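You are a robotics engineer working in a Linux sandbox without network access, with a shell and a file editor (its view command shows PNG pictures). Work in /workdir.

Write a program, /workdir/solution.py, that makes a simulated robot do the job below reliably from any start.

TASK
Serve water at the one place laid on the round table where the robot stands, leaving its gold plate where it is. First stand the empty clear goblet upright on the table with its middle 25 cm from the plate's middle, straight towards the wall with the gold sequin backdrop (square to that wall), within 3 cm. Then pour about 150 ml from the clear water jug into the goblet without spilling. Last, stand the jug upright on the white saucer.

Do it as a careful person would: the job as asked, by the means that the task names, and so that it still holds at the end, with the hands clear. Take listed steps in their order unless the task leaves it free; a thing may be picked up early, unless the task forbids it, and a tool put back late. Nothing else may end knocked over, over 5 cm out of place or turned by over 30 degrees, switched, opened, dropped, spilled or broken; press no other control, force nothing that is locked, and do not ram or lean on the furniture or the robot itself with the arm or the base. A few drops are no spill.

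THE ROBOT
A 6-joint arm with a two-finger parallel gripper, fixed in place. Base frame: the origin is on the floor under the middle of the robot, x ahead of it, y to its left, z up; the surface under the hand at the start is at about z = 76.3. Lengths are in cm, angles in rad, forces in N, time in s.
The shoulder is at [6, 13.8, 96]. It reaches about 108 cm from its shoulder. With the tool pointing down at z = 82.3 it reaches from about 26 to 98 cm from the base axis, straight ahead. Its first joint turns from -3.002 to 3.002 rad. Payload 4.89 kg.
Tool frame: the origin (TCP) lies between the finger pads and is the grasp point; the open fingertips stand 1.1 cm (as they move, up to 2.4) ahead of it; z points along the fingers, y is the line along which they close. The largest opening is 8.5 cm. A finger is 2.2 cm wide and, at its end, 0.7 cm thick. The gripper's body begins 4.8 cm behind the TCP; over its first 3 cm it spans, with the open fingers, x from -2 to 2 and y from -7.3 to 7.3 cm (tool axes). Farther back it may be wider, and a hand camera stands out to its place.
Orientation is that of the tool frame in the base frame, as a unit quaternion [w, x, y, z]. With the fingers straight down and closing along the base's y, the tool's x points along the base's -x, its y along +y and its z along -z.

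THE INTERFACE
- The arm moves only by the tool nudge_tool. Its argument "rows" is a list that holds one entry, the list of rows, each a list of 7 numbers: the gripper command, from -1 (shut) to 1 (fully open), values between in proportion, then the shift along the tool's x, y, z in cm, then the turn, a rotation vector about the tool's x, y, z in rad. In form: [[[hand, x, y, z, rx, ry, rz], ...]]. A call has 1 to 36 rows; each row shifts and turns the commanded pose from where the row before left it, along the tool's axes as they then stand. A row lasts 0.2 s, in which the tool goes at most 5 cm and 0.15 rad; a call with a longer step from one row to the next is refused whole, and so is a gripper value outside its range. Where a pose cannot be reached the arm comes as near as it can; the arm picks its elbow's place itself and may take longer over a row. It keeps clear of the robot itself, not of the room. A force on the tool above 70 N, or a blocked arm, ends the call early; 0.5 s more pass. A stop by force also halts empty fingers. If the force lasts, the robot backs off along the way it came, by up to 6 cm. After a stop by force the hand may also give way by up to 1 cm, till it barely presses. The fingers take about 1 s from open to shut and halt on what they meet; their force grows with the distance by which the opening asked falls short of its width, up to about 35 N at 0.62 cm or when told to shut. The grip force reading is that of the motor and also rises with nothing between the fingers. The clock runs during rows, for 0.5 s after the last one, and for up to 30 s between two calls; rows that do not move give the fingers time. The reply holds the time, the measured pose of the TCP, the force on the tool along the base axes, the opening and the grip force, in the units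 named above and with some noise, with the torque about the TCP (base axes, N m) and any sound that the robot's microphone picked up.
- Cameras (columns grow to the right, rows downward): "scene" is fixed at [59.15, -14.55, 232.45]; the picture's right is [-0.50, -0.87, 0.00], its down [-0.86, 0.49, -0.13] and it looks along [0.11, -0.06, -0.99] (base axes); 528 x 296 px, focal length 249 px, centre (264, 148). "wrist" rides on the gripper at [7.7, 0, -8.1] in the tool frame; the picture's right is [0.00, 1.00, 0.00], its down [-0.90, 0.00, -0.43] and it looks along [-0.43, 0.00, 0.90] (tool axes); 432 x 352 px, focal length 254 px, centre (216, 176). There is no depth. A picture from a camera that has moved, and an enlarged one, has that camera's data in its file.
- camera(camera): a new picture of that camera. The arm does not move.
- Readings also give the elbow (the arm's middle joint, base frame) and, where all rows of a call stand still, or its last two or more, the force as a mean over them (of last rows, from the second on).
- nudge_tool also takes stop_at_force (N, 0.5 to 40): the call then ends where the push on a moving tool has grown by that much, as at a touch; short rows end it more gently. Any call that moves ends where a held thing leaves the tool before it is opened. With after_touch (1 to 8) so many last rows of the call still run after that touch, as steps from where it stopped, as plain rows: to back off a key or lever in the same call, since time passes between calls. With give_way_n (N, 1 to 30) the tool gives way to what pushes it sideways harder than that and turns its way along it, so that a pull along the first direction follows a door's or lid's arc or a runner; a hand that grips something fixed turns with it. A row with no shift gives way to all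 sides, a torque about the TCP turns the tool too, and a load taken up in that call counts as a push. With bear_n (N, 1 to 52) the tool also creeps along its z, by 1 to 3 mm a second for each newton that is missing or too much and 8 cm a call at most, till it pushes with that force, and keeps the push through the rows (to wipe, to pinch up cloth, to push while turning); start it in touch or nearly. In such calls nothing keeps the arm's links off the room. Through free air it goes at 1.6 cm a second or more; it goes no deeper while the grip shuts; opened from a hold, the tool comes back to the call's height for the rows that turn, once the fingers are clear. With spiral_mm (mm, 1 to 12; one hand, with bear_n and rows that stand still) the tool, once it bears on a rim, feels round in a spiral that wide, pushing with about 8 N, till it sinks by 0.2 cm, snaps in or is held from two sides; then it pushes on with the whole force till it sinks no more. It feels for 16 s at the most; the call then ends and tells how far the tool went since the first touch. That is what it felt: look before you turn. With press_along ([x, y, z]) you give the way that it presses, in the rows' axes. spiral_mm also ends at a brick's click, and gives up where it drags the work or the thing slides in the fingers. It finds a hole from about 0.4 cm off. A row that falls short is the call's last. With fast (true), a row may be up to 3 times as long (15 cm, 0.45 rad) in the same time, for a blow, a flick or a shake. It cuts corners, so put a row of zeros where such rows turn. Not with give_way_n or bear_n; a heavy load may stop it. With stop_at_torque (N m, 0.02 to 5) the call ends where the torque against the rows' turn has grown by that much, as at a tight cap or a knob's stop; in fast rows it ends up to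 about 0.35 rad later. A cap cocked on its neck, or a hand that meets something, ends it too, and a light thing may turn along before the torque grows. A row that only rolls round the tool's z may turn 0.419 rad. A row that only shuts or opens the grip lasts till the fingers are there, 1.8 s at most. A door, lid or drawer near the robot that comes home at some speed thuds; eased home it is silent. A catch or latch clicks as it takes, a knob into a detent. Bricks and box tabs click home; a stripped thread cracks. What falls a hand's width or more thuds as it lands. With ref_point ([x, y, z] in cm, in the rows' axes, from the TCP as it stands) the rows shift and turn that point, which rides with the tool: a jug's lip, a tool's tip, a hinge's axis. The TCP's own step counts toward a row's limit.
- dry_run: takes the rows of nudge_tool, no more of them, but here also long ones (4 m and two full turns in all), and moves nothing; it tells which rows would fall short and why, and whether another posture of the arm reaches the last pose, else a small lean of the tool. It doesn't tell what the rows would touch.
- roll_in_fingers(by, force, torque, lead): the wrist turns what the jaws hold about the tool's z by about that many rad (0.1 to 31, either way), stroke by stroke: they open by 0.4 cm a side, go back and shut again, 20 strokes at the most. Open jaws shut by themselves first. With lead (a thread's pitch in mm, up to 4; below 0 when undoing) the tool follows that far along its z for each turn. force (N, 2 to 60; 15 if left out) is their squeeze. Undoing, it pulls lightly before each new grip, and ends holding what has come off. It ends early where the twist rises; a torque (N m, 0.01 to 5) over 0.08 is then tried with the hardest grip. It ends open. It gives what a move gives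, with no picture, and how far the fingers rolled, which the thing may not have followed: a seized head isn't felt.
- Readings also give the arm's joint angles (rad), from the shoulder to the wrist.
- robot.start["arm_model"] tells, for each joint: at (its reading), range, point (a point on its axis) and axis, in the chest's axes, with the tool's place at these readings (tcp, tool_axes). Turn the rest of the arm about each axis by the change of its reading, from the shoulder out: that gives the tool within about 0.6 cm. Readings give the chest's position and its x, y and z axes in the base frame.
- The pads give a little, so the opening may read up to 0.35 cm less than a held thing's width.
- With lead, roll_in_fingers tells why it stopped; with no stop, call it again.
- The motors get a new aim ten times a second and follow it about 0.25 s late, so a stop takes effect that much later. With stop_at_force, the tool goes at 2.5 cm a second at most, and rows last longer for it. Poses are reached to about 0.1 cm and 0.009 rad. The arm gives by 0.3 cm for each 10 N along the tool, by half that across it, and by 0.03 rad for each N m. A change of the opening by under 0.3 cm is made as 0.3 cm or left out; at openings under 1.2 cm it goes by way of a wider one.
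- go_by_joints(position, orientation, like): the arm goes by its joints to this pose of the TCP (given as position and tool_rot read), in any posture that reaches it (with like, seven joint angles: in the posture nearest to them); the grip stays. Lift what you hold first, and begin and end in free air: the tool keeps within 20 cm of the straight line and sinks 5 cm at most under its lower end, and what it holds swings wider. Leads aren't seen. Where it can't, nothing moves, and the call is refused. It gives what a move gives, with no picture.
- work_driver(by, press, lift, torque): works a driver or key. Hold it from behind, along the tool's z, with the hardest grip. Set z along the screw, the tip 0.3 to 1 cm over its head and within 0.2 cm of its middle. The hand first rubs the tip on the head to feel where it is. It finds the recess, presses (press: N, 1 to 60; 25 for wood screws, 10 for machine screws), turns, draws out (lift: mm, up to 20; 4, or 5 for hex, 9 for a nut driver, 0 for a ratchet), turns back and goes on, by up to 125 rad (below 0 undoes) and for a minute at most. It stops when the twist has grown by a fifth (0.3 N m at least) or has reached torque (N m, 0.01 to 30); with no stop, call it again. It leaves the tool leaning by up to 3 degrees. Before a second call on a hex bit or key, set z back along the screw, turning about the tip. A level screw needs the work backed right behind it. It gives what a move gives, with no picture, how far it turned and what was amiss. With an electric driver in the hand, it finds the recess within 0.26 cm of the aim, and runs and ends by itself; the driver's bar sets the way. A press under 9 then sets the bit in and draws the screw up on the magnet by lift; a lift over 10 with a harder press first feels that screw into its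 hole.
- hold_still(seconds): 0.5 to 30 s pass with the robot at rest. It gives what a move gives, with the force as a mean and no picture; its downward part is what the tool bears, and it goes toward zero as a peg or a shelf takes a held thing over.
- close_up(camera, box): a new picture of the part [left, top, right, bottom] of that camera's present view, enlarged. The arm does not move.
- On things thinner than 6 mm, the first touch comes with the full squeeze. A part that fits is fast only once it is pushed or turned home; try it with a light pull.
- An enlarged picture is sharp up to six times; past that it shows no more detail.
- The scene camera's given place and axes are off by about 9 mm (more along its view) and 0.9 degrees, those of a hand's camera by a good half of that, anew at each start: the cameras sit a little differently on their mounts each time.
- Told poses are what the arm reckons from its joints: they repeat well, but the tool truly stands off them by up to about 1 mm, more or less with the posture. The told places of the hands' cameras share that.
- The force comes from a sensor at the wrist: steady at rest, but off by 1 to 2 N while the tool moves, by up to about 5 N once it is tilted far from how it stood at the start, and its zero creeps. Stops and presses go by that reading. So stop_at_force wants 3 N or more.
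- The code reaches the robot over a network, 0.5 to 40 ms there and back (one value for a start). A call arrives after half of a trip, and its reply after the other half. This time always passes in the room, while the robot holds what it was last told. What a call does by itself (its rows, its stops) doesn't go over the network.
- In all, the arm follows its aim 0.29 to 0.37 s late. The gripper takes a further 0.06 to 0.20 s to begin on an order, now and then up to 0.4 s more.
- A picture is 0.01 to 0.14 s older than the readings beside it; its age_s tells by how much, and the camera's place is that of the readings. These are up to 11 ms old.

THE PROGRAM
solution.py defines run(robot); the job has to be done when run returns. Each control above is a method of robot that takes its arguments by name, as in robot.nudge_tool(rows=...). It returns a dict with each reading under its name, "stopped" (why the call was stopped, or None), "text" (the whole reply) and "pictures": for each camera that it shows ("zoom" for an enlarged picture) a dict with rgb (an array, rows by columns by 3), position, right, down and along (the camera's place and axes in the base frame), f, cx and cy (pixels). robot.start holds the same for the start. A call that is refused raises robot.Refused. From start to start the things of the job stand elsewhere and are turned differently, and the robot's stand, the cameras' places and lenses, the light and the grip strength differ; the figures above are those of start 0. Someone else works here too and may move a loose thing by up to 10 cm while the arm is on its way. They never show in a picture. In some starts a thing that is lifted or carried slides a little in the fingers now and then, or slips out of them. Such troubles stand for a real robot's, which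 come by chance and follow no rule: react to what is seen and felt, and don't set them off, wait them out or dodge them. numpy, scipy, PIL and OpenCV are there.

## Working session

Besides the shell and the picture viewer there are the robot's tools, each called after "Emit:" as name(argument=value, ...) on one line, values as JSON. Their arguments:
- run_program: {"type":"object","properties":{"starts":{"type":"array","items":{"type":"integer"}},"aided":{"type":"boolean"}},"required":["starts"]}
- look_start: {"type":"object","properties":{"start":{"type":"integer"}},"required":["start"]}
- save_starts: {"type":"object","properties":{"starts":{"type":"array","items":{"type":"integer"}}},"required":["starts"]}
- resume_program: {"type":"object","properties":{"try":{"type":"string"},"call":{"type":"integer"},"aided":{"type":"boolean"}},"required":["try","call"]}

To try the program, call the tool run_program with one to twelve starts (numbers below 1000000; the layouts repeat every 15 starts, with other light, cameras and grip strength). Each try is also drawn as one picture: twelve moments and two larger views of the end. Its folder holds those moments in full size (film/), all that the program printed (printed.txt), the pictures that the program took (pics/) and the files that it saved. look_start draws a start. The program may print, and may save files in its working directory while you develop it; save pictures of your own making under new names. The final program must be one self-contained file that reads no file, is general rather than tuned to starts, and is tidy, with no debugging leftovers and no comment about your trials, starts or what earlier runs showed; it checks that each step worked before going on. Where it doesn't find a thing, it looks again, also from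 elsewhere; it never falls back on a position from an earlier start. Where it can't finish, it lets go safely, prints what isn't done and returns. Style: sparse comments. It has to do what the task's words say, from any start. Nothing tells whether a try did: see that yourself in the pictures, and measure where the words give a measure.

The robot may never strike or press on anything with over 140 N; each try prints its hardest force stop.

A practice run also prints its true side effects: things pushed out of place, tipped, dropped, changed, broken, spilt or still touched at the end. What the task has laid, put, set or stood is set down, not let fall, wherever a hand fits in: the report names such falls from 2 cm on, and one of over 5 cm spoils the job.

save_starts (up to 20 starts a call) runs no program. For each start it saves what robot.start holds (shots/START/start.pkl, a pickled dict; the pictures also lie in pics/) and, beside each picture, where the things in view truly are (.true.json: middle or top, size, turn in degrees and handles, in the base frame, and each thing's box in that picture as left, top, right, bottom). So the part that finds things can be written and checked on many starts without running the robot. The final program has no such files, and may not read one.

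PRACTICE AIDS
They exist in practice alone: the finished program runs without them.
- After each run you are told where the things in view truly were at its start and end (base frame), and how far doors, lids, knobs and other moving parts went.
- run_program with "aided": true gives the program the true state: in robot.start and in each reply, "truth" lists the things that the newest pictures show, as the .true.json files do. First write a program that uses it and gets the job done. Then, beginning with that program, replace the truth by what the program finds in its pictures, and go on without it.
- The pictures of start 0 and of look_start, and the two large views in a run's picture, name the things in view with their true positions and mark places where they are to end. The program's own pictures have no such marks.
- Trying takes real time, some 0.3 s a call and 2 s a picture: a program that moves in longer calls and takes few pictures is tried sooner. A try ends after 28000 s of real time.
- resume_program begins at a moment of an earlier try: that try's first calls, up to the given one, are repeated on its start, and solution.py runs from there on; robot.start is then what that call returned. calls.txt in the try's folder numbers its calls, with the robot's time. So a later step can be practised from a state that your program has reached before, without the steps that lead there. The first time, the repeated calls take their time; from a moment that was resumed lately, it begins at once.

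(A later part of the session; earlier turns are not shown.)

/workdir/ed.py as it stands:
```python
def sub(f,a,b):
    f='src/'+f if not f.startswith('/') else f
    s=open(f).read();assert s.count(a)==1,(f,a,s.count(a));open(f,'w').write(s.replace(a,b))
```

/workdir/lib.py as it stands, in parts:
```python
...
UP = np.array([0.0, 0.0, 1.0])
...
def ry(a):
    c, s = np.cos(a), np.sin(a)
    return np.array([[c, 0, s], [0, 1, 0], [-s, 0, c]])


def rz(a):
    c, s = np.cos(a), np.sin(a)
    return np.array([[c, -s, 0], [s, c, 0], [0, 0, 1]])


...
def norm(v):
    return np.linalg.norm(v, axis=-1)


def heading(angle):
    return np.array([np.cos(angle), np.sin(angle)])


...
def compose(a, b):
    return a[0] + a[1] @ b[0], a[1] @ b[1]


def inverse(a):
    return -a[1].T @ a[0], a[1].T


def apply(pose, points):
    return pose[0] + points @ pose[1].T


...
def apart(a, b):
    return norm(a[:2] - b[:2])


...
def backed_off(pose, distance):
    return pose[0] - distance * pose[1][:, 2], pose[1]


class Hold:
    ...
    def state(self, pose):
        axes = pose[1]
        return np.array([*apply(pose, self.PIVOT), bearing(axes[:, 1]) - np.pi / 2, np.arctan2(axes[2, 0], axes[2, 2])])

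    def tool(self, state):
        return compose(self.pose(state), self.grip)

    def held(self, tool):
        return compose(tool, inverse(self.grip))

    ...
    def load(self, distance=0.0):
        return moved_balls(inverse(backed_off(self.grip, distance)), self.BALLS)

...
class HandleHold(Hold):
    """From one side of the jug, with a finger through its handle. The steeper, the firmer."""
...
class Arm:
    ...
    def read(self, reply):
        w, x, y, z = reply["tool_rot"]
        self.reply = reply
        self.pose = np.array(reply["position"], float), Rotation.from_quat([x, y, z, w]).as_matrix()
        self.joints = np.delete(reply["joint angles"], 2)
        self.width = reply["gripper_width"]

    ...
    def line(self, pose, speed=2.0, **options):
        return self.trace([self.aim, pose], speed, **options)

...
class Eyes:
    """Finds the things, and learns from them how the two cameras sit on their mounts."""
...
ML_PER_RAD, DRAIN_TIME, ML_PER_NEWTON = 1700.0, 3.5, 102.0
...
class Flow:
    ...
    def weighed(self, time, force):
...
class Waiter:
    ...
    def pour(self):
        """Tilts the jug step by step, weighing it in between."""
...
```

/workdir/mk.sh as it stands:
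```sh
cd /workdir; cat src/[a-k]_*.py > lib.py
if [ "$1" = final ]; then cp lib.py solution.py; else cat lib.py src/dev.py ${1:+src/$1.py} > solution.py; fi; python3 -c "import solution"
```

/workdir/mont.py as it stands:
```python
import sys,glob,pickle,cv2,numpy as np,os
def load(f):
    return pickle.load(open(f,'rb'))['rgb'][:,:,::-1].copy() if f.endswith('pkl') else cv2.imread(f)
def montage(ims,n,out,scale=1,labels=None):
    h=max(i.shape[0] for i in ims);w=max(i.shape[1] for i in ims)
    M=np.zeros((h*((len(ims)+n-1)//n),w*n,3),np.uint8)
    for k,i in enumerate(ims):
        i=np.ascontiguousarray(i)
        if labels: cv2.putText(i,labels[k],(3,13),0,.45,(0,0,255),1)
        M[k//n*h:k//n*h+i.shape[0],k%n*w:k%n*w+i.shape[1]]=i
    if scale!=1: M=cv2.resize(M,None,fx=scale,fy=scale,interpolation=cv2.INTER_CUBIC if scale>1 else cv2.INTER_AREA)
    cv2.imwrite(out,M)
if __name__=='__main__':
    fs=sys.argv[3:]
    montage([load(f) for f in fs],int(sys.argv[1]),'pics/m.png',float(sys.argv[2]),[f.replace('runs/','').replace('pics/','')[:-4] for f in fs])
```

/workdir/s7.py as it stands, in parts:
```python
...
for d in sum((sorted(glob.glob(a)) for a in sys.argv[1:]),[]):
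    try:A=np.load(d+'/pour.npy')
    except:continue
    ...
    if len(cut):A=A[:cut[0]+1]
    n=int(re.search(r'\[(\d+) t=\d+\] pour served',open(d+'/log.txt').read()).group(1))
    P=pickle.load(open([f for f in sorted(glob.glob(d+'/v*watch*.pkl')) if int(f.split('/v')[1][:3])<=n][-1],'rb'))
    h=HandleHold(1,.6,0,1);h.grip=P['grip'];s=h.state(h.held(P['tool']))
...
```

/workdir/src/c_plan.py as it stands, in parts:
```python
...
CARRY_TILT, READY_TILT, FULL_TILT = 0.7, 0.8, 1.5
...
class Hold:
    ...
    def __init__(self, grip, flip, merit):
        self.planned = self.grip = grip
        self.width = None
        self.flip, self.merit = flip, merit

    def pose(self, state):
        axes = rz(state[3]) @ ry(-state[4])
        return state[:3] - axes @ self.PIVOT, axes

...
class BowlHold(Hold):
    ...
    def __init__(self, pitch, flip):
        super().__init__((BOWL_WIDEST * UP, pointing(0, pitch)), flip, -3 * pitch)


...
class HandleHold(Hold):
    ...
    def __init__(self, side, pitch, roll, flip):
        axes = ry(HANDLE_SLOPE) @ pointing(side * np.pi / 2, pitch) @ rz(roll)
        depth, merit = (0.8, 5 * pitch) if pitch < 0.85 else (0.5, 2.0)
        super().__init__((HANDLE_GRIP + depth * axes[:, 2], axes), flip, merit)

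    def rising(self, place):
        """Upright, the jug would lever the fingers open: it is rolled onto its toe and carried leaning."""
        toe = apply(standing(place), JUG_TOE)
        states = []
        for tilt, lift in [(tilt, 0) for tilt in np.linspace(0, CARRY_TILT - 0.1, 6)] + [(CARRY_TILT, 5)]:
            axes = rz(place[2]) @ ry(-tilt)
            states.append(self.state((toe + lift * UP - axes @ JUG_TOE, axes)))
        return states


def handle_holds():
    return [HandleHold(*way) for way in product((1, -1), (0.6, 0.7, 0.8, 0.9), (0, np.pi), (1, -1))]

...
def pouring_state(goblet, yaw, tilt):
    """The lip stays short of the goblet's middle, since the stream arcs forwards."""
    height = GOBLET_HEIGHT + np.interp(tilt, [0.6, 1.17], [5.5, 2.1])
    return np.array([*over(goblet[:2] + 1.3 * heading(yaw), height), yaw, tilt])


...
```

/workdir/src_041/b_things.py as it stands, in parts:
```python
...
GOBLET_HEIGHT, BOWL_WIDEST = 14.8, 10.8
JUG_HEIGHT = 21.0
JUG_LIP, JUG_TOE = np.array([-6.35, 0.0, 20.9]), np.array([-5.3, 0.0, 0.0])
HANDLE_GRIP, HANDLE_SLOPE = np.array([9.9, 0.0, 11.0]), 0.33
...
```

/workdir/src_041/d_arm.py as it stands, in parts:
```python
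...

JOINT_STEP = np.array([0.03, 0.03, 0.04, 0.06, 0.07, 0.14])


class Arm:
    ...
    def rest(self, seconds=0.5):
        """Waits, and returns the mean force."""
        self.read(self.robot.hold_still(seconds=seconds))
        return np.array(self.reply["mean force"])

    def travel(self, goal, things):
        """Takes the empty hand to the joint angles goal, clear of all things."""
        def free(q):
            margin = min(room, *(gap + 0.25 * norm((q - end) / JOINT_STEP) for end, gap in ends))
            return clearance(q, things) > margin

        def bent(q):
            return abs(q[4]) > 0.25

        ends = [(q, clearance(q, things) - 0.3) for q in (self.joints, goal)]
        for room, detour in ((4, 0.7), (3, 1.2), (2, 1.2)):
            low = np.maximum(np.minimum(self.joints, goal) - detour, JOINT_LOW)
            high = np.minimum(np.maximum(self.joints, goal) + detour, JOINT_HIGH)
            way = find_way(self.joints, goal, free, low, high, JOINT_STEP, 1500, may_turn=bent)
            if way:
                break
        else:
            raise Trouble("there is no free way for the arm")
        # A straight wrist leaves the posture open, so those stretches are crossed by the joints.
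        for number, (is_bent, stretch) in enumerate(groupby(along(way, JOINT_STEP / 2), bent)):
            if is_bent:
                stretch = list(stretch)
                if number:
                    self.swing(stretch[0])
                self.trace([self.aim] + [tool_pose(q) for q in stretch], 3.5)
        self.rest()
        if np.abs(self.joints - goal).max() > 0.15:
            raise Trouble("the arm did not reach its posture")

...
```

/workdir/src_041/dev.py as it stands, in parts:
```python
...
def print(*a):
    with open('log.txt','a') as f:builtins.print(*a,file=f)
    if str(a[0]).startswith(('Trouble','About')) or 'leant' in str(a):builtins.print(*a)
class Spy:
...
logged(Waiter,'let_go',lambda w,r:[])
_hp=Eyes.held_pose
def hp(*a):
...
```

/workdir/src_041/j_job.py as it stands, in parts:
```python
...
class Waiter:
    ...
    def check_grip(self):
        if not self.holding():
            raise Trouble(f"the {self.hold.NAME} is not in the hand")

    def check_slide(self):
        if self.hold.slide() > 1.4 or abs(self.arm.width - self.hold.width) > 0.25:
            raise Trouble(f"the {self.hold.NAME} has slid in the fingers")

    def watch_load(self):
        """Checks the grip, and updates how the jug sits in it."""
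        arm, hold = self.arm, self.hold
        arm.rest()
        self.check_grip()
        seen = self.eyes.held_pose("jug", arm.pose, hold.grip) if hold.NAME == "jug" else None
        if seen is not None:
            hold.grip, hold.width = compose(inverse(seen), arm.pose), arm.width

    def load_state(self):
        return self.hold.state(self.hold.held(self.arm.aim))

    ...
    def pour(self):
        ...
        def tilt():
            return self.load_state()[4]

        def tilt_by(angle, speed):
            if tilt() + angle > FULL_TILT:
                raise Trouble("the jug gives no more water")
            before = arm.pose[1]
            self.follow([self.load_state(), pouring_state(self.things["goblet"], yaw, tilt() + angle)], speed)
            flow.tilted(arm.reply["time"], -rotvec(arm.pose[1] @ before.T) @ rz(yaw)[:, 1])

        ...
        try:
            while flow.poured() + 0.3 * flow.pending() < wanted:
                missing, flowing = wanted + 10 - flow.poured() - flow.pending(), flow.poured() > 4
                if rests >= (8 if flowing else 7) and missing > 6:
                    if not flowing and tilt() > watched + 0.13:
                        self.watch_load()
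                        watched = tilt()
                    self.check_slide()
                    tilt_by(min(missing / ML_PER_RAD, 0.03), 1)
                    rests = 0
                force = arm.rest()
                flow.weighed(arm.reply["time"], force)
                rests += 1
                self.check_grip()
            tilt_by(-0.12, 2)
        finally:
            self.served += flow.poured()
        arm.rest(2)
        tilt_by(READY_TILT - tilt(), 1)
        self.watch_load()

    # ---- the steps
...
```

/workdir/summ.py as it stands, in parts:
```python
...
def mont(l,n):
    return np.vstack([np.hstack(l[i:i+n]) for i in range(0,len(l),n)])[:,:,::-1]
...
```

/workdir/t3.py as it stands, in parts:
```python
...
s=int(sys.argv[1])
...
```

View /workdir/pics/m.png

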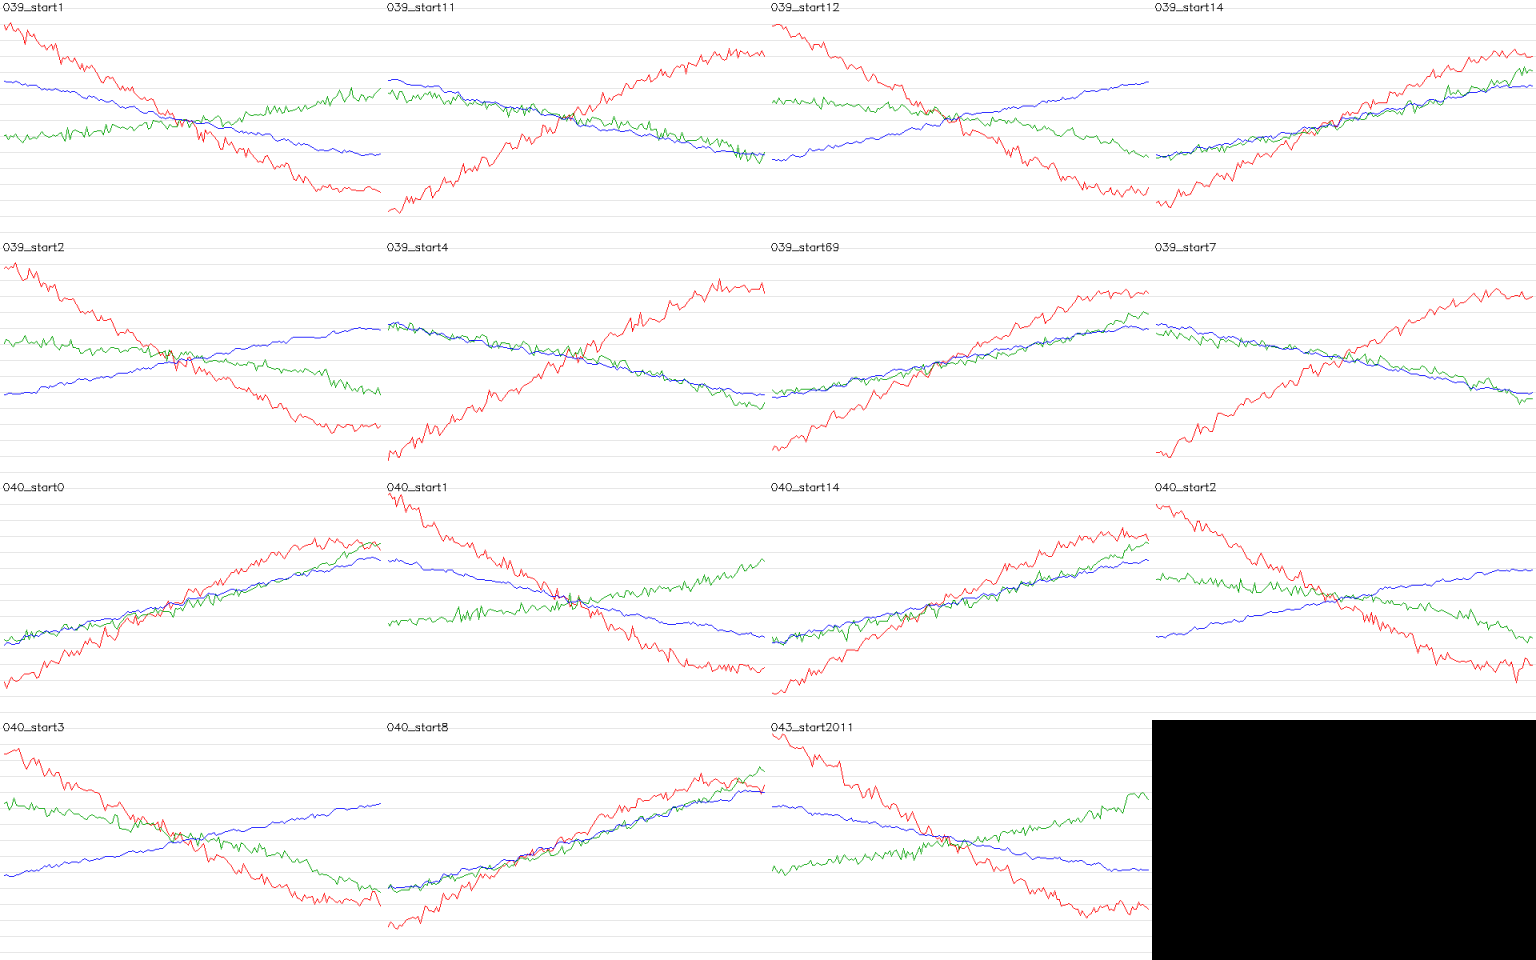

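```bash
cd /workdir && cat > s8.py <<'E'
import glob,sys,pickle,re
from lib import *
import mont
np.set_printoptions(precision=2,suppress=True,linewidth=200)
D=[]
for d in sum((sorted(glob.glob(a)) for a in sys.argv[1:]),[]):
    try:A=np.load(d+'/pour.npy')
    except:continue
    A=A[A[:,0]==1];cut=np.flatnonzero(np.diff(A[:,1])>20)
    ns=[int(x) for x in re.findall(r'\[(\d+) t=\d+\] pour served',open(d+'/log.txt').read())]
    parts=np.split(A,cut+1)
    if len(parts)!=len(ns):continue
    for A,n in zip(parts,ns):
        P=pickle.load(open([f for f in sorted(glob.glob(d+'/v*watch*.pkl')) if int(f.split('/v')[1][:3])<=n][-3],'rb'))
        h=HandleHold(1,.6,0,1);h.grip=P['grip'];s=h.state(h.held(P['tool']))
        tl=A[:,2]+np.median(A[:,3]-A[:,2])
        tools=[h.tool(np.array([*s[:4],t])) for t in tl];Y=rz(s[3])
        z=np.array([t[1][:,2] for t in tools]);F=A[:,4:7]
        M=np.cross(100*A[:,7:10]+14.5*np.cross(z,F),UP)@Y
        base=np.array([(h.held(t)[0]-t[0]+14.5*t[1][:,2]) for t in tools])@Y
        D.append((d,A,tl,M,base))
def res(x,d):
    _,A,tl,M,base=d
    W=-A[:8,6].mean()+x[3]-A[:,11]/102
    com=np.array([ry(-t)@[x[0],0,x[1]] for t in tl])
    e=(M/W[:,None]-base-com)[:,:2]-np.outer(tl,[x[2],0])
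    return e-e[:7].mean(0),e[:7].mean(0),W[0]
def fit(mask,x0):
    r=least_squares(lambda x:np.concatenate([res(x0+x*mask,d)[0][::4].ravel() for d in D]+[.01*x]),np.zeros(4),loss='soft_l1',f_scale=.3);print(x0+r.x*mask,r.fun.std());return x0+r.x*mask
x0=np.array([0,8.,0,0])
fit(np.array([1,1,1,1]),x0);x=fit(np.array([1,1,0,0]),x0)
ims=[]
for d in D:
    e,e0,W=res(x,d);A=d[1];print(d[0],e0,round(W,1),norm(e).max().round(2))
    im=np.full((200,380,3),255,np.uint8)
    t=(A[:,1]-A[0,1])/(A[-1,1]-A[0,1])*370+5
    for y in np.arange(-1.5,1.6,.5):cv2.line(im,(0,int(100-60*y)),(480,int(100-60*y)),(225,225,225))
    for k,c in zip((0,1),((0,0,255),(0,160,0))):
        cv2.polylines(im,[np.int32(np.column_stack([t,100-60*e[:,k]]))],False,c)
    cv2.polylines(im,[np.int32(np.column_stack([t,198-A[:,11]/3]))],False,(255,0,0))
    cv2.putText(im,d[0][5:],(3,13),0,.45,(0,0,0));ims.append(im)
mont.montage(ims,5,'pics/m.png',.9)
E
python3 s8.py 'runs/039*' 'runs/040*' 'runs/043*' 'runs/037*'
```

```text
[  1.24  10.85 -11.25  53.04] 0.11891122607025995
[1.21 7.27 0.   0.  ] 0.5564200457308827
runs/039_start1 [-0.46  0.62] 11.8 0.81
runs/039_start1 [-0.47  0.88] 11.0 0.64
runs/039_start11 [-0.39  0.27] 13.0 0.83
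runs/039_start11 [-0.36  0.1 ] 12.2 1.39
runs/039_start12 [0.8  1.65] 10.5 2.29
runs/039_start12 [ 0.14 -2.7 ] 9.4 2.12
runs/039_start14 [-0.24 -2.36] 16.3 2.1
runs/039_start14 [-0.82 -2.27] 15.4 2.39
runs/039_start2 [-0.42  0.16] 11.7 0.55
runs/039_start2 [-0.62 -0.35] 11.4 0.58
runs/039_start4 [-0.51 -1.61] 12.1 1.06
runs/039_start4 [-0.16 -0.96] 10.9 1.27
runs/039_start69 [-0.04 -0.08] 12.9 0.52
runs/039_start69 [-0.19  0.04] 12.0 0.5
runs/039_start7 [ 0.11 -1.05] 11.7 1.21
runs/039_start7 [ 0.03 -2.13] 9.9 1.85
runs/040_start0 [-0.86  0.58] 12.5 0.54
runs/040_start1 [-0.57  0.37] 11.5 1.18
runs/040_start14 [-0.43 -2.27] 16.2 2.32
runs/040_start2 [-0.32  0.97] 11.1 1.49
runs/040_start3 [-0.41  1.33] 11.9 0.97
runs/040_start8 [-0.01 -2.11] 15.6 1.68
runs/043_start2011 [-0.16  0.32] 13.7 1.2
runs/037_start14 [-0.24 -2.47] 16.5 2.29
runs/037_start5 [-1.24  0.02] 14.7 1.5
runs/037_start8 [-0.23 -1.93] 15.6 2.06
```

View /workdir/pics/m.png

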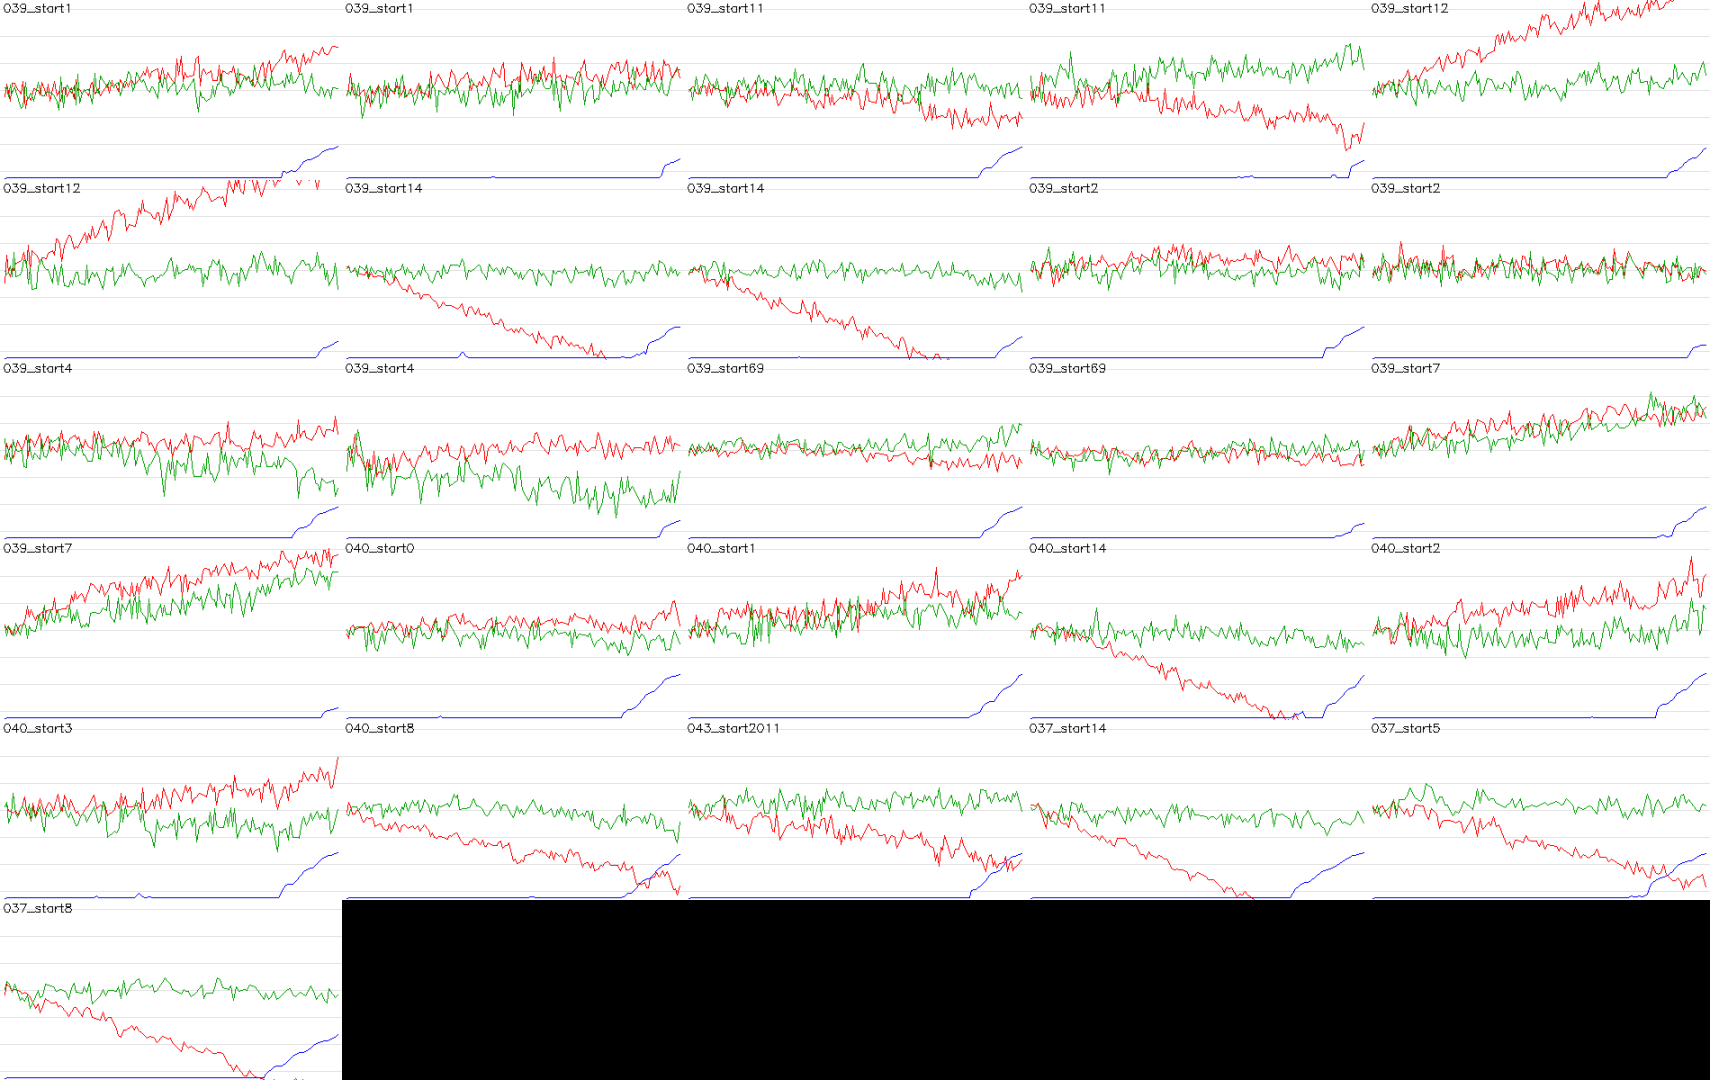

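```bash
cd /workdir && cat > s9.py <<'E'
exec(open('s8.py').read().split('def res(')[0])
def res(x,d):
    _,A,tl,M,base=d
    W=x[2]+x[3]*(-A[:8,6].mean()-12.5)-A[:,11]/102
    com=np.array([ry(-t)@[x[0],0,x[1]] for t in tl])
    e=(M-W[:,None]*(base+com))[:,:2]/12
    return e-e[:7].mean(0),e[:7].mean(0),W[0]
def fit(mask,x0):
    r=least_squares(lambda x:np.concatenate([res(x0+x*mask,d)[0][::4].ravel() for d in D]+[.01*x]),np.zeros(4),loss='soft_l1',f_scale=.3);print(x0+r.x*mask,r.fun.std());return x0+r.x*mask
x0=np.array([0,8.,12,0])
fit(np.array([1,1,1,1]),x0);fit(np.array([1,1,1,0]),x0);x=fit(np.array([1,1,0,0]),x0)
for d in D:
    e,e0,W=res(x,d);A=d[1]
    seg=np.split(np.arange(len(A)),np.flatnonzero(np.diff(A[:,2])>.004)+1)
    last=e[[g[-1] for g in seg]];m=np.array([e[g].mean(0) for g in seg])
    print(d[0],e0,'drift',norm(m).max().round(2),'step(last)',norm(np.diff(last,axis=0)).max().round(2),'step(mean)',norm(np.diff(m,axis=0)).max().round(2),'reading',norm(np.diff(e,axis=0)).max().round(2))
E
python3 s9.py 'runs/039*' 'runs/040*' 'runs/043*' 'runs/037*'; cat src/x10.py
```

```text
[ 4.79  8.94 15.96  0.15] 0.2504192796944265
[ 4.16  8.81 15.28  0.  ] 0.2605510482879056
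[ 0.96  7.13 12.    0.  ] 0.26359537521488374
runs/039_start1 [-0.41  0.76] drift 0.47 step(last) 0.45 step(mean) 0.25 reading 0.66
runs/039_start1 [-0.43  1.59] drift 0.7 step(last) 0.57 step(mean) 0.27 reading 0.62
runs/039_start11 [-0.2  -0.55] drift 0.32 step(last) 0.44 step(mean) 0.32 reading 0.64
runs/039_start11 [-0.28 -0.08] drift 1.14 step(last) 0.83 step(mean) 0.48 reading 0.83
runs/039_start12 [0.5  0.13] drift 0.42 step(last) 0.34 step(mean) 0.21 reading 0.43
runs/039_start12 [-0.27  0.2 ] drift 0.73 step(last) 0.57 step(mean) 0.23 reading 0.44
runs/039_start14 [-0.27  0.85] drift 0.3 step(last) 0.45 step(mean) 0.3 reading 0.5
runs/039_start14 [-0.47 -0.1 ] drift 0.59 step(last) 0.37 step(mean) 0.25 reading 0.54
runs/039_start2 [-0.38 -0.07] drift 0.32 step(last) 0.43 step(mean) 0.26 reading 0.49
runs/039_start2 [-0.61 -0.87] drift 0.69 step(last) 0.36 step(mean) 0.2 reading 0.62
runs/039_start4 [-0.44 -1.75] drift 0.62 step(last) 0.5 step(mean) 0.23 reading 0.72
runs/039_start4 [-0.14  0.18] drift 1.11 step(last) 0.51 step(mean) 0.53 reading 0.77
runs/039_start69 [0.04 0.77] drift 0.48 step(last) 0.34 step(mean) 0.18 reading 0.73
runs/039_start69 [-0.12  0.07] drift 0.34 step(last) 0.45 step(mean) 0.19 reading 0.45
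runs/039_start7 [ 0.15 -0.77] drift 0.82 step(last) 0.45 step(mean) 0.22 reading 0.54
runs/039_start7 [ 0.   -0.06] drift 1.11 step(last) 0.44 step(mean) 0.21 reading 0.43
runs/040_start0 [-0.82  1.05] drift 0.65 step(last) 0.49 step(mean) 0.28 reading 0.49
runs/040_start1 [-0.55  0.73] drift 0.49 step(last) 0.45 step(mean) 0.3 reading 0.76
runs/040_start14 [-0.53  0.8 ] drift 0.35 step(last) 0.48 step(mean) 0.27 reading 0.72
runs/040_start2 [-0.37  0.12] drift 0.36 step(last) 0.6 step(mean) 0.27 reading 0.62
runs/040_start3 [-0.34  1.24] drift 0.7 step(last) 0.56 step(mean) 0.34 reading 0.71
runs/040_start8 [-0.21  0.71] drift 0.84 step(last) 0.39 step(mean) 0.39 reading 0.54
runs/043_start2011 [ 0.15 -0.91] drift 0.37 step(last) 0.68 step(mean) 0.34 reading 0.59
runs/037_start14 [-0.23  0.83] drift 0.28 step(last) 0.59 step(mean) 0.32 reading 0.56
runs/037_start5 [-0.93 -2.22] drift 0.5 step(last) 0.43 step(mean) 0.36 reading 0.51
runs/037_start8 [-0.18  0.84] drift 0.25 step(last) 0.59 step(mean) 0.34 reading 0.56
# practice faults: noted places are shifted as though the thing had been moved; the goblet is let slip once
_done=set();_R=np.random.default_rng()
def once(k):
    if k in _done:return False
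    _done.add(k);return True
def displace(w,name):
    for _ in range(200):
        p=w.things[name]+[*_R.uniform(4,10)*heading(_R.uniform(0,7)),0,0]
        if room_gap(np.array([[*over(p,2),{'goblet':5,'jug':12,'saucer':8}[name]]]),without(w.things,name,w.hold and w.hold.NAME))>0 and apart(p,w.things['stand'])<66:break
    print('FAULT',name,p-w.things[name]);w.eyes.put(name,p)
_hs=Eyes.has_shown
Eyes.has_shown=lambda s,c,n:_hs(s,c,n) or not s.latest(n)[2]
_ins=Waiter.inspect
def ins(w,name):
    r=_ins(w,name)
    if name in('goblet','jug') and once('i'+name):displace(w,name)
    return w.things[name]
Waiter.inspect=ins
_br=Waiter.bring
def br(w,f,name):
    if name=='goblet' and once('b'+name):displace(w,name)
    return _br(w,f,name)
Waiter.bring=br
_pj=Waiter.park_jug
def pj(w):
    if once('saucer'):displace(w,'saucer')
    _pj(w)
    if once('late'):w.wall+=.16;print('FAULT wall')
Waiter.park_jug=pj
_ca=Waiter.carry
def ca(w,way,speed=1.5):
    if w.hold.NAME=='goblet' and speed==1.5 and once('drop'):
        w.follow([way[0],(way[0]+way[-1])/2],speed);print('FAULT drop');w.arm.grip(8.5);raise Trouble('lost')
    return _ca(w,way,speed)
Waiter.carry=ca
```

```bash
cd /workdir && grep -h -A1 'height = GOBLET_HEIGHT' src_*/c_plan.py; ls -d src_*; cat src/x14.py; cat > solution.py <<'E'
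import pickle
def run(robot):
    L=[]
    for i in range(12):
        d=robot.hold_still(seconds=0.5)
        L.append({k:d[k] for k in('time','position','tool_rot','wrist_force','mean force','ft_torque','gripper_width')})
    pickle.dump(L,open('L.pkl','wb'));robot.camera(camera='wrist')
    print(d['text'])
E
```

```text
    height = GOBLET_HEIGHT + np.interp(tilt, [0.6, 1.05], [5.5, 2.8])
    return np.array([*over(goblet[:2] + 0.4 * heading(yaw), height), yaw, tilt])
--
    height = GOBLET_HEIGHT + np.interp(tilt, [0.6, 1.05], [5.5, 2.8])
    return np.array([*over(goblet[:2] + 0.4 * heading(yaw), height), yaw, tilt])
--
    height = GOBLET_HEIGHT + np.interp(tilt, [0.6, 1.17], [5.5, 2.1])
    return np.array([*over(goblet[:2] + 1.3 * heading(yaw), height), yaw, tilt])
--
    height = GOBLET_HEIGHT + np.interp(tilt, [0.6, 1.05], [5.5, 2.8])
    return np.array([*over(goblet[:2] + 0.8 * heading(yaw), height), yaw, tilt])
src_031
src_038
src_041
src_bak028
OFF={(78,0):(.4,0,5.5),(81,15):(2.4,0,2.1),(51,-52):(-1.2,0,2.1),(64,-58):(.4,2,2.1),(82,3):(.4,-2,2.1),(65,-60):(-2,0,2.1)}
def pouring_state(goblet,yaw,tilt):
    b,l,h=MINE[0]
    height=GOBLET_HEIGHT+np.interp(tilt,[.6,1.17],[5.5,h])
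    return np.array([*over(goblet[:2]+b*heading(yaw)+l*heading(yaw+np.pi/2),height),yaw,tilt])
MINE=[]
_run=run
def run(robot):
    c=[t for t in robot.start['truth'] if t['name']=='water jug'][0]['centre']
    MINE.append(OFF[min(OFF,key=lambda k:norm(np.subtract(k,c[:2])))]);builtins.print(MINE)
    _run(robot)
ENOUGH=30
```

Emit:
resume_program(try="042_start2011", call=71)

```text
start 2011: the program ran to its end; ended at 124 s after 13 calls; force stops 0; side effects: jug tipped; jug is still touched; picture: runs/044_start2011/film.png
truly, at the start (base frame, cm): goblet middle [77.8, -17.0, 83.7], turned -135.0 degrees; front round table top [95.5, -38.9, 76.3], turned -135.0 degrees; water jug middle [81.2, 15.3, 86.8], turned 38.0 degrees; saucer top [58.0, 12.7, 76.9], turned -135.0 degrees
truly, at the end (base frame, cm): goblet middle [60.3, -26.7, 83.7], turned -135.0 degrees; front round table top [95.5, -38.9, 76.3], turned -135.0 degrees; water jug middle [74.0, 9.0, 94.2], turned 30.0 degrees; saucer top [58.0, 12.7, 76.9], turned -135.0 degrees; saucer middle [58.0, 12.7, 77.3], turned -135.0 degrees; fork middle [98.9, 25.6, 77.1], turned -79.0 degrees
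truly, parts that move: flat-topped stand chandelier turns from -35 (shut) to 35 (open) degrees: 0 at the start, 0 to 0 on the way, 0 at the end
time: 124.3
position: [78.66, 11.56, 99.25]
tool_rot: [-0.004, 0.8, -0.456, 0.39]
wrist_force: [-1.3, 0.4, -13.2]
mean force: [-1.07, 0.3, -13.25]
ft_torque: [0.21, -0.65, 0.02]
gripper_width: 1.44
gripper_force: 36.5
joint angles: [0.113, 0.501, 0.0, 1.716, 2.915, 2.002, -2.15]
elbow: [26.19, 2.99, 133.3]
chest position: [0.04, 0.0, 95.99]
chest axes: [[1.0, 0.0, -0.0003], [0.0, 1.0, 0.0], [0.0003, 0.0, 1.0]]
```

Emit:
resume_program(try="042_start2011", call=73)

```text
start 2011: the program ran to its end; ended at 130 s after 13 calls; force stops 0; side effects: jug tipped; jug is still touched; picture: runs/045_start2011/film.png
truly, at the start (base frame, cm): goblet middle [77.8, -17.0, 83.7], turned -135.0 degrees; front round table top [95.5, -38.9, 76.3], turned -135.0 degrees; water jug middle [81.2, 15.3, 86.8], turned 38.0 degrees; saucer top [58.0, 12.7, 76.9], turned -135.0 degrees
truly, at the end (base frame, cm): goblet middle [60.3, -26.7, 83.7], turned -135.0 degrees; front round table top [95.5, -38.9, 76.3], turned -135.0 degrees; water jug middle [73.1, -18.2, 93.5], turned 41.0 degrees; saucer top [58.0, 12.7, 76.9], turned -135.0 degrees; flat-topped centrepiece stand middle [93.3, -38.6, 133.3], turned -97.0 degrees; saucer middle [58.0, 12.7, 77.3], turned -135.0 degrees; flat-topped stand chandelier middle [93.0, -41.2, 127.1], turned to 0.0 degrees (shut -35.0, open 35.0); charger plate middle [42.4, -9.0, 77.2], turned -135.0 degrees
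truly, parts that move: flat-topped stand chandelier turns from -35 (shut) to 35 (open) degrees: 0 at the start, 0 to 0 on the way, 0 at the end
time: 130.2
position: [76.43, -15.05, 99.8]
tool_rot: [-0.042, 0.798, -0.44, 0.409]
wrist_force: [-0.9, 0.0, -13.3]
mean force: [-0.89, -0.1, -13.35]
ft_torque: [0.28, -0.43, 0.04]
gripper_width: 1.47
gripper_force: 37.3
joint angles: [-0.396, 0.415, 0.0, 1.899, 3.163, 1.574, -2.532]
elbow: [22.08, -6.01, 134.89]
chest position: [0.04, -0.01, 95.99]
chest axes: [[1.0, 0.0, -0.0003], [0.0, 1.0, 0.0001], [0.0003, -0.0001, 1.0]]
```

```bash
cd /workdir && sh mk.sh final; ls -d runs/04[3-9]*
```

```text
runs/043_start2011
runs/044_start2011
runs/045_start2011
```

```bash
cd /workdir && cat > s10.py <<'E'
import pickle
from lib import *
np.set_printoptions(precision=2,suppress=True,linewidth=200)
h=HandleHold(-1,.9,0,1)
for d,c in(('044',[74.0,9.0,94.2]),('045',[73.1,-18.2,93.5])):
    L=pickle.load(open(f'runs/{d}_start2011/L.pkl','rb'))
    for key in('wrist_force','mean force'):
        E=[]
        for r in L:
            w,x,y,z=r['tool_rot'];T=np.array(r['position']),Rotation.from_quat([x,y,z,w]).as_matrix()
            M=np.cross(100*np.array(r['ft_torque'])+14.5*np.cross(T[1][:,2],r[key]),UP)
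            e=(M/12-(apply(h.held(T),np.array([1,0,7.1]))-backed_off(T,14.5)[0]))@rz(h.state(h.held(T))[3])
            E.append(e[:2])
        print(d,key,np.mean(E,0),np.std(E,0))
    print('centre in tool',apply(inverse(T),np.array(c)),'down in tool',-T[1][2])
E
python3 s10.py
```

```text
044 wrist_force [0.15 0.13] [0.03 0.05]
044 mean force [0.17 0.12] [0.1  0.12]
centre in tool [-2.56  6.71  1.48] down in tool [-0.62  0.36  0.7 ]
045 wrist_force [ 0.65 -0.68] [0.02 0.08]
045 mean force [ 0.62 -0.68] [0.08 0.12]
centre in tool [-2.49  6.84  2.79] down in tool [-0.62  0.43  0.66]
```

```bash
cd /workdir && diff -r src src_041 && cat ed.py && python3 - <<'E'
from ed import sub
sub('b_things.py','''JUG_HEIGHT = 21.0
''','''JUG_HEIGHT, JUG_WEIGHT, JUG_BALANCE = 21.0, 12.0, np.array([1.0, 0.0, 7.1])
''')
sub('d_arm.py','''0.07, 0.14])
''','''0.07, 0.14])
SENSOR_BEHIND = 14.5
''')
sub('d_arm.py','''    def travel(self, goal, things):''','''    def balance_point(self, weight):
        """A point plumb with the load's centre of gravity, from the torque about the wrist's sensor."""
        lever = SENSOR_BEHIND * self.pose[1][:, 2]
        torque = 100 * np.array(self.reply["ft_torque"]) + np.cross(lever, self.reply["wrist_force"])
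        return self.pose[0] - lever + np.cross(torque, UP) / weight

    def travel(self, goal, things):''')
sub('c_plan.py','''        super().__init__((HANDLE_GRIP + depth * axes[:, 2], axes), flip, merit)
''','''        super().__init__((HANDLE_GRIP + depth * axes[:, 2], axes), flip, merit)
        self.imbalance = None

    def feel(self, tool, balance_point):
        """Notes a sudden shift of the jug's weight as a slide towards the fingertips."""
        jug = compose(tool, inverse(self.planned))
        level = rz(self.state(jug)[3])[:, :2]
        fingers = tool[1][:, 2] @ level
        before, self.imbalance = self.imbalance, (balance_point - apply(jug, JUG_BALANCE)) @ level
        if before is not None:
            slide = (self.imbalance - before) @ fingers / (fingers @ fingers)
            if 0.6 < slide < 3:
                self.grip = backed_off(self.grip, slide)
''')
sub('j_job.py','''    def watch_load(self):
        """Checks the grip, and updates how the jug sits in it."""
        arm, hold = self.arm, self.hold
        arm.rest()
        self.check_grip()
''','''    def feel_load(self):
        """Rests, checks the grip, and returns the mean force."""
        force = self.arm.rest()
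        self.check_grip()
        if isinstance(self.hold, HandleHold):
            self.hold.feel(self.arm.pose, self.arm.balance_point(JUG_WEIGHT))
        return force

    def watch_load(self):
        """Updates how the load sits in the fingers, by sight where the arm doesn't hide it."""
        arm, hold = self.arm, self.hold
        self.feel_load()
''')
sub('j_job.py','''                    tilt_by(min(missing / ML_PER_RAD, 0.03), 1)
                    rests = 0
                force = arm.rest()
                flow.weighed(arm.reply["time"], force)
                rests += 1
                self.check_grip()
''','''                    tilt_by(min(missing / ML_PER_RAD, 0.03), 1)
                    rests = 0
                elif apart(self.load_state(), aimed(tilt())) > 0.4:
                    self.check_slide()
                    tilt_by(0, 1)
                force = self.feel_load()
                flow.weighed(arm.reply["time"], force)
                rests += 1
''')
sub('j_job.py','''        def tilt_by(angle, speed):
''','''        def aimed(angle):
            return pouring_state(self.things["goblet"], yaw, angle)

        def tilt_by(angle, speed):
''')
sub('j_job.py','''pouring_state(self.things["goblet"], yaw, tilt() + angle)], speed)''','''aimed(tilt() + angle)], speed)''')
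sub('j_job.py','''        tilt_by(READY_TILT - tilt(), 1)
        self.watch_load()
''','''        for share in (1 / 3, 1 / 2, 1):
            self.feel_load()
            tilt_by(share * (READY_TILT - tilt()), 1)
        self.watch_load()
''')
sub('c_plan.py','goblet[:2] + 1.3 * heading(yaw)','goblet[:2] + 1.0 * heading(yaw)')
sub('dev.py','''_hp=Eyes.held_pose''','''FL=[];_fe=HandleHold.feel
def fe(h,tool,p):
    g,b=h.grip,h.imbalance;_fe(h,tool,p);a=W[0].arm;s=h.state(compose(tool,inverse(h.planned)));f=tool[1][:,2]@rz(s[3])[:,:2]
    FL.append([a.robot.n,a.reply['time'],s[4],*h.imbalance,*f,np.nan if b is None else (h.imbalance-b)@f/(f@f),a.width,len(TAG),any(t.startswith('pour') for t in TAG)]);np.save('feel.npy',FL)
    if h.grip is not g:print('FELT',round(FL[-1][7],2),'call',a.robot.n,'tilt',round(s[4],2))
HandleHold.feel=fe
_hp=Eyes.held_pose''')
sub('dev.py',"startswith(('Trouble','About'))","startswith(('Trouble','About','FELT'))")
E
sh mk.sh && grep -H 'SLID' runs/0[1-4]*/log.txt | python3 -c "
import sys,re,numpy as np
for l in sys.stdin:
    v=np.array(re.search(r'\[(.*?)\]',l).group(1).split(),float)
    if v[2]>.7:print(l.strip()[5:])
" | head -40
```

```text
def sub(f,a,b):
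    f='src/'+f if not f.startswith('/') else f
    s=open(f).read();assert s.count(a)==1,(f,a,s.count(a));open(f,'w').write(s.replace(a,b))
027_start15/log.txt:!!SLID jug [-0.13 -0.02  0.87] call 64 w 1.48 tilt 42
028_start20/log.txt:!!SLID jug [ 0.56 -0.12  1.2 ] call 140 w 1.48 tilt 39
028_start23/log.txt:!!SLID goblet [-2.25  0.03  1.38] call 36 w 7.75 tilt 0
028_start23/log.txt:!!SLID jug [ 0.11 -0.04  1.02] call 167 w 1.48 tilt 41
033_start3/log.txt:!!SLID goblet [-1.72 -0.41  1.4 ] call 74 w 7.69 tilt 11
033_start3/log.txt:!!SLID goblet [-1.86 -0.01  1.29] call 426 w 7.63 tilt 0
036_start5/log.txt:!!SLID goblet [-2.36  0.23  0.85] call 46 w 8.53 tilt 0
036_start6/log.txt:!!SLID goblet [-2.37  0.    1.22] call 45 w 7.49 tilt 0
036_start8/log.txt:!!SLID goblet [-2.39 -0.03  0.72] call 54 w 8.51 tilt 0
037_start8/log.txt:!!SLID goblet [-2.36  0.    1.27] call 36 w 7.76 tilt 0
040_start8/log.txt:!!SLID goblet [-2.26 -0.03  1.07] call 36 w 7.67 tilt 0
```

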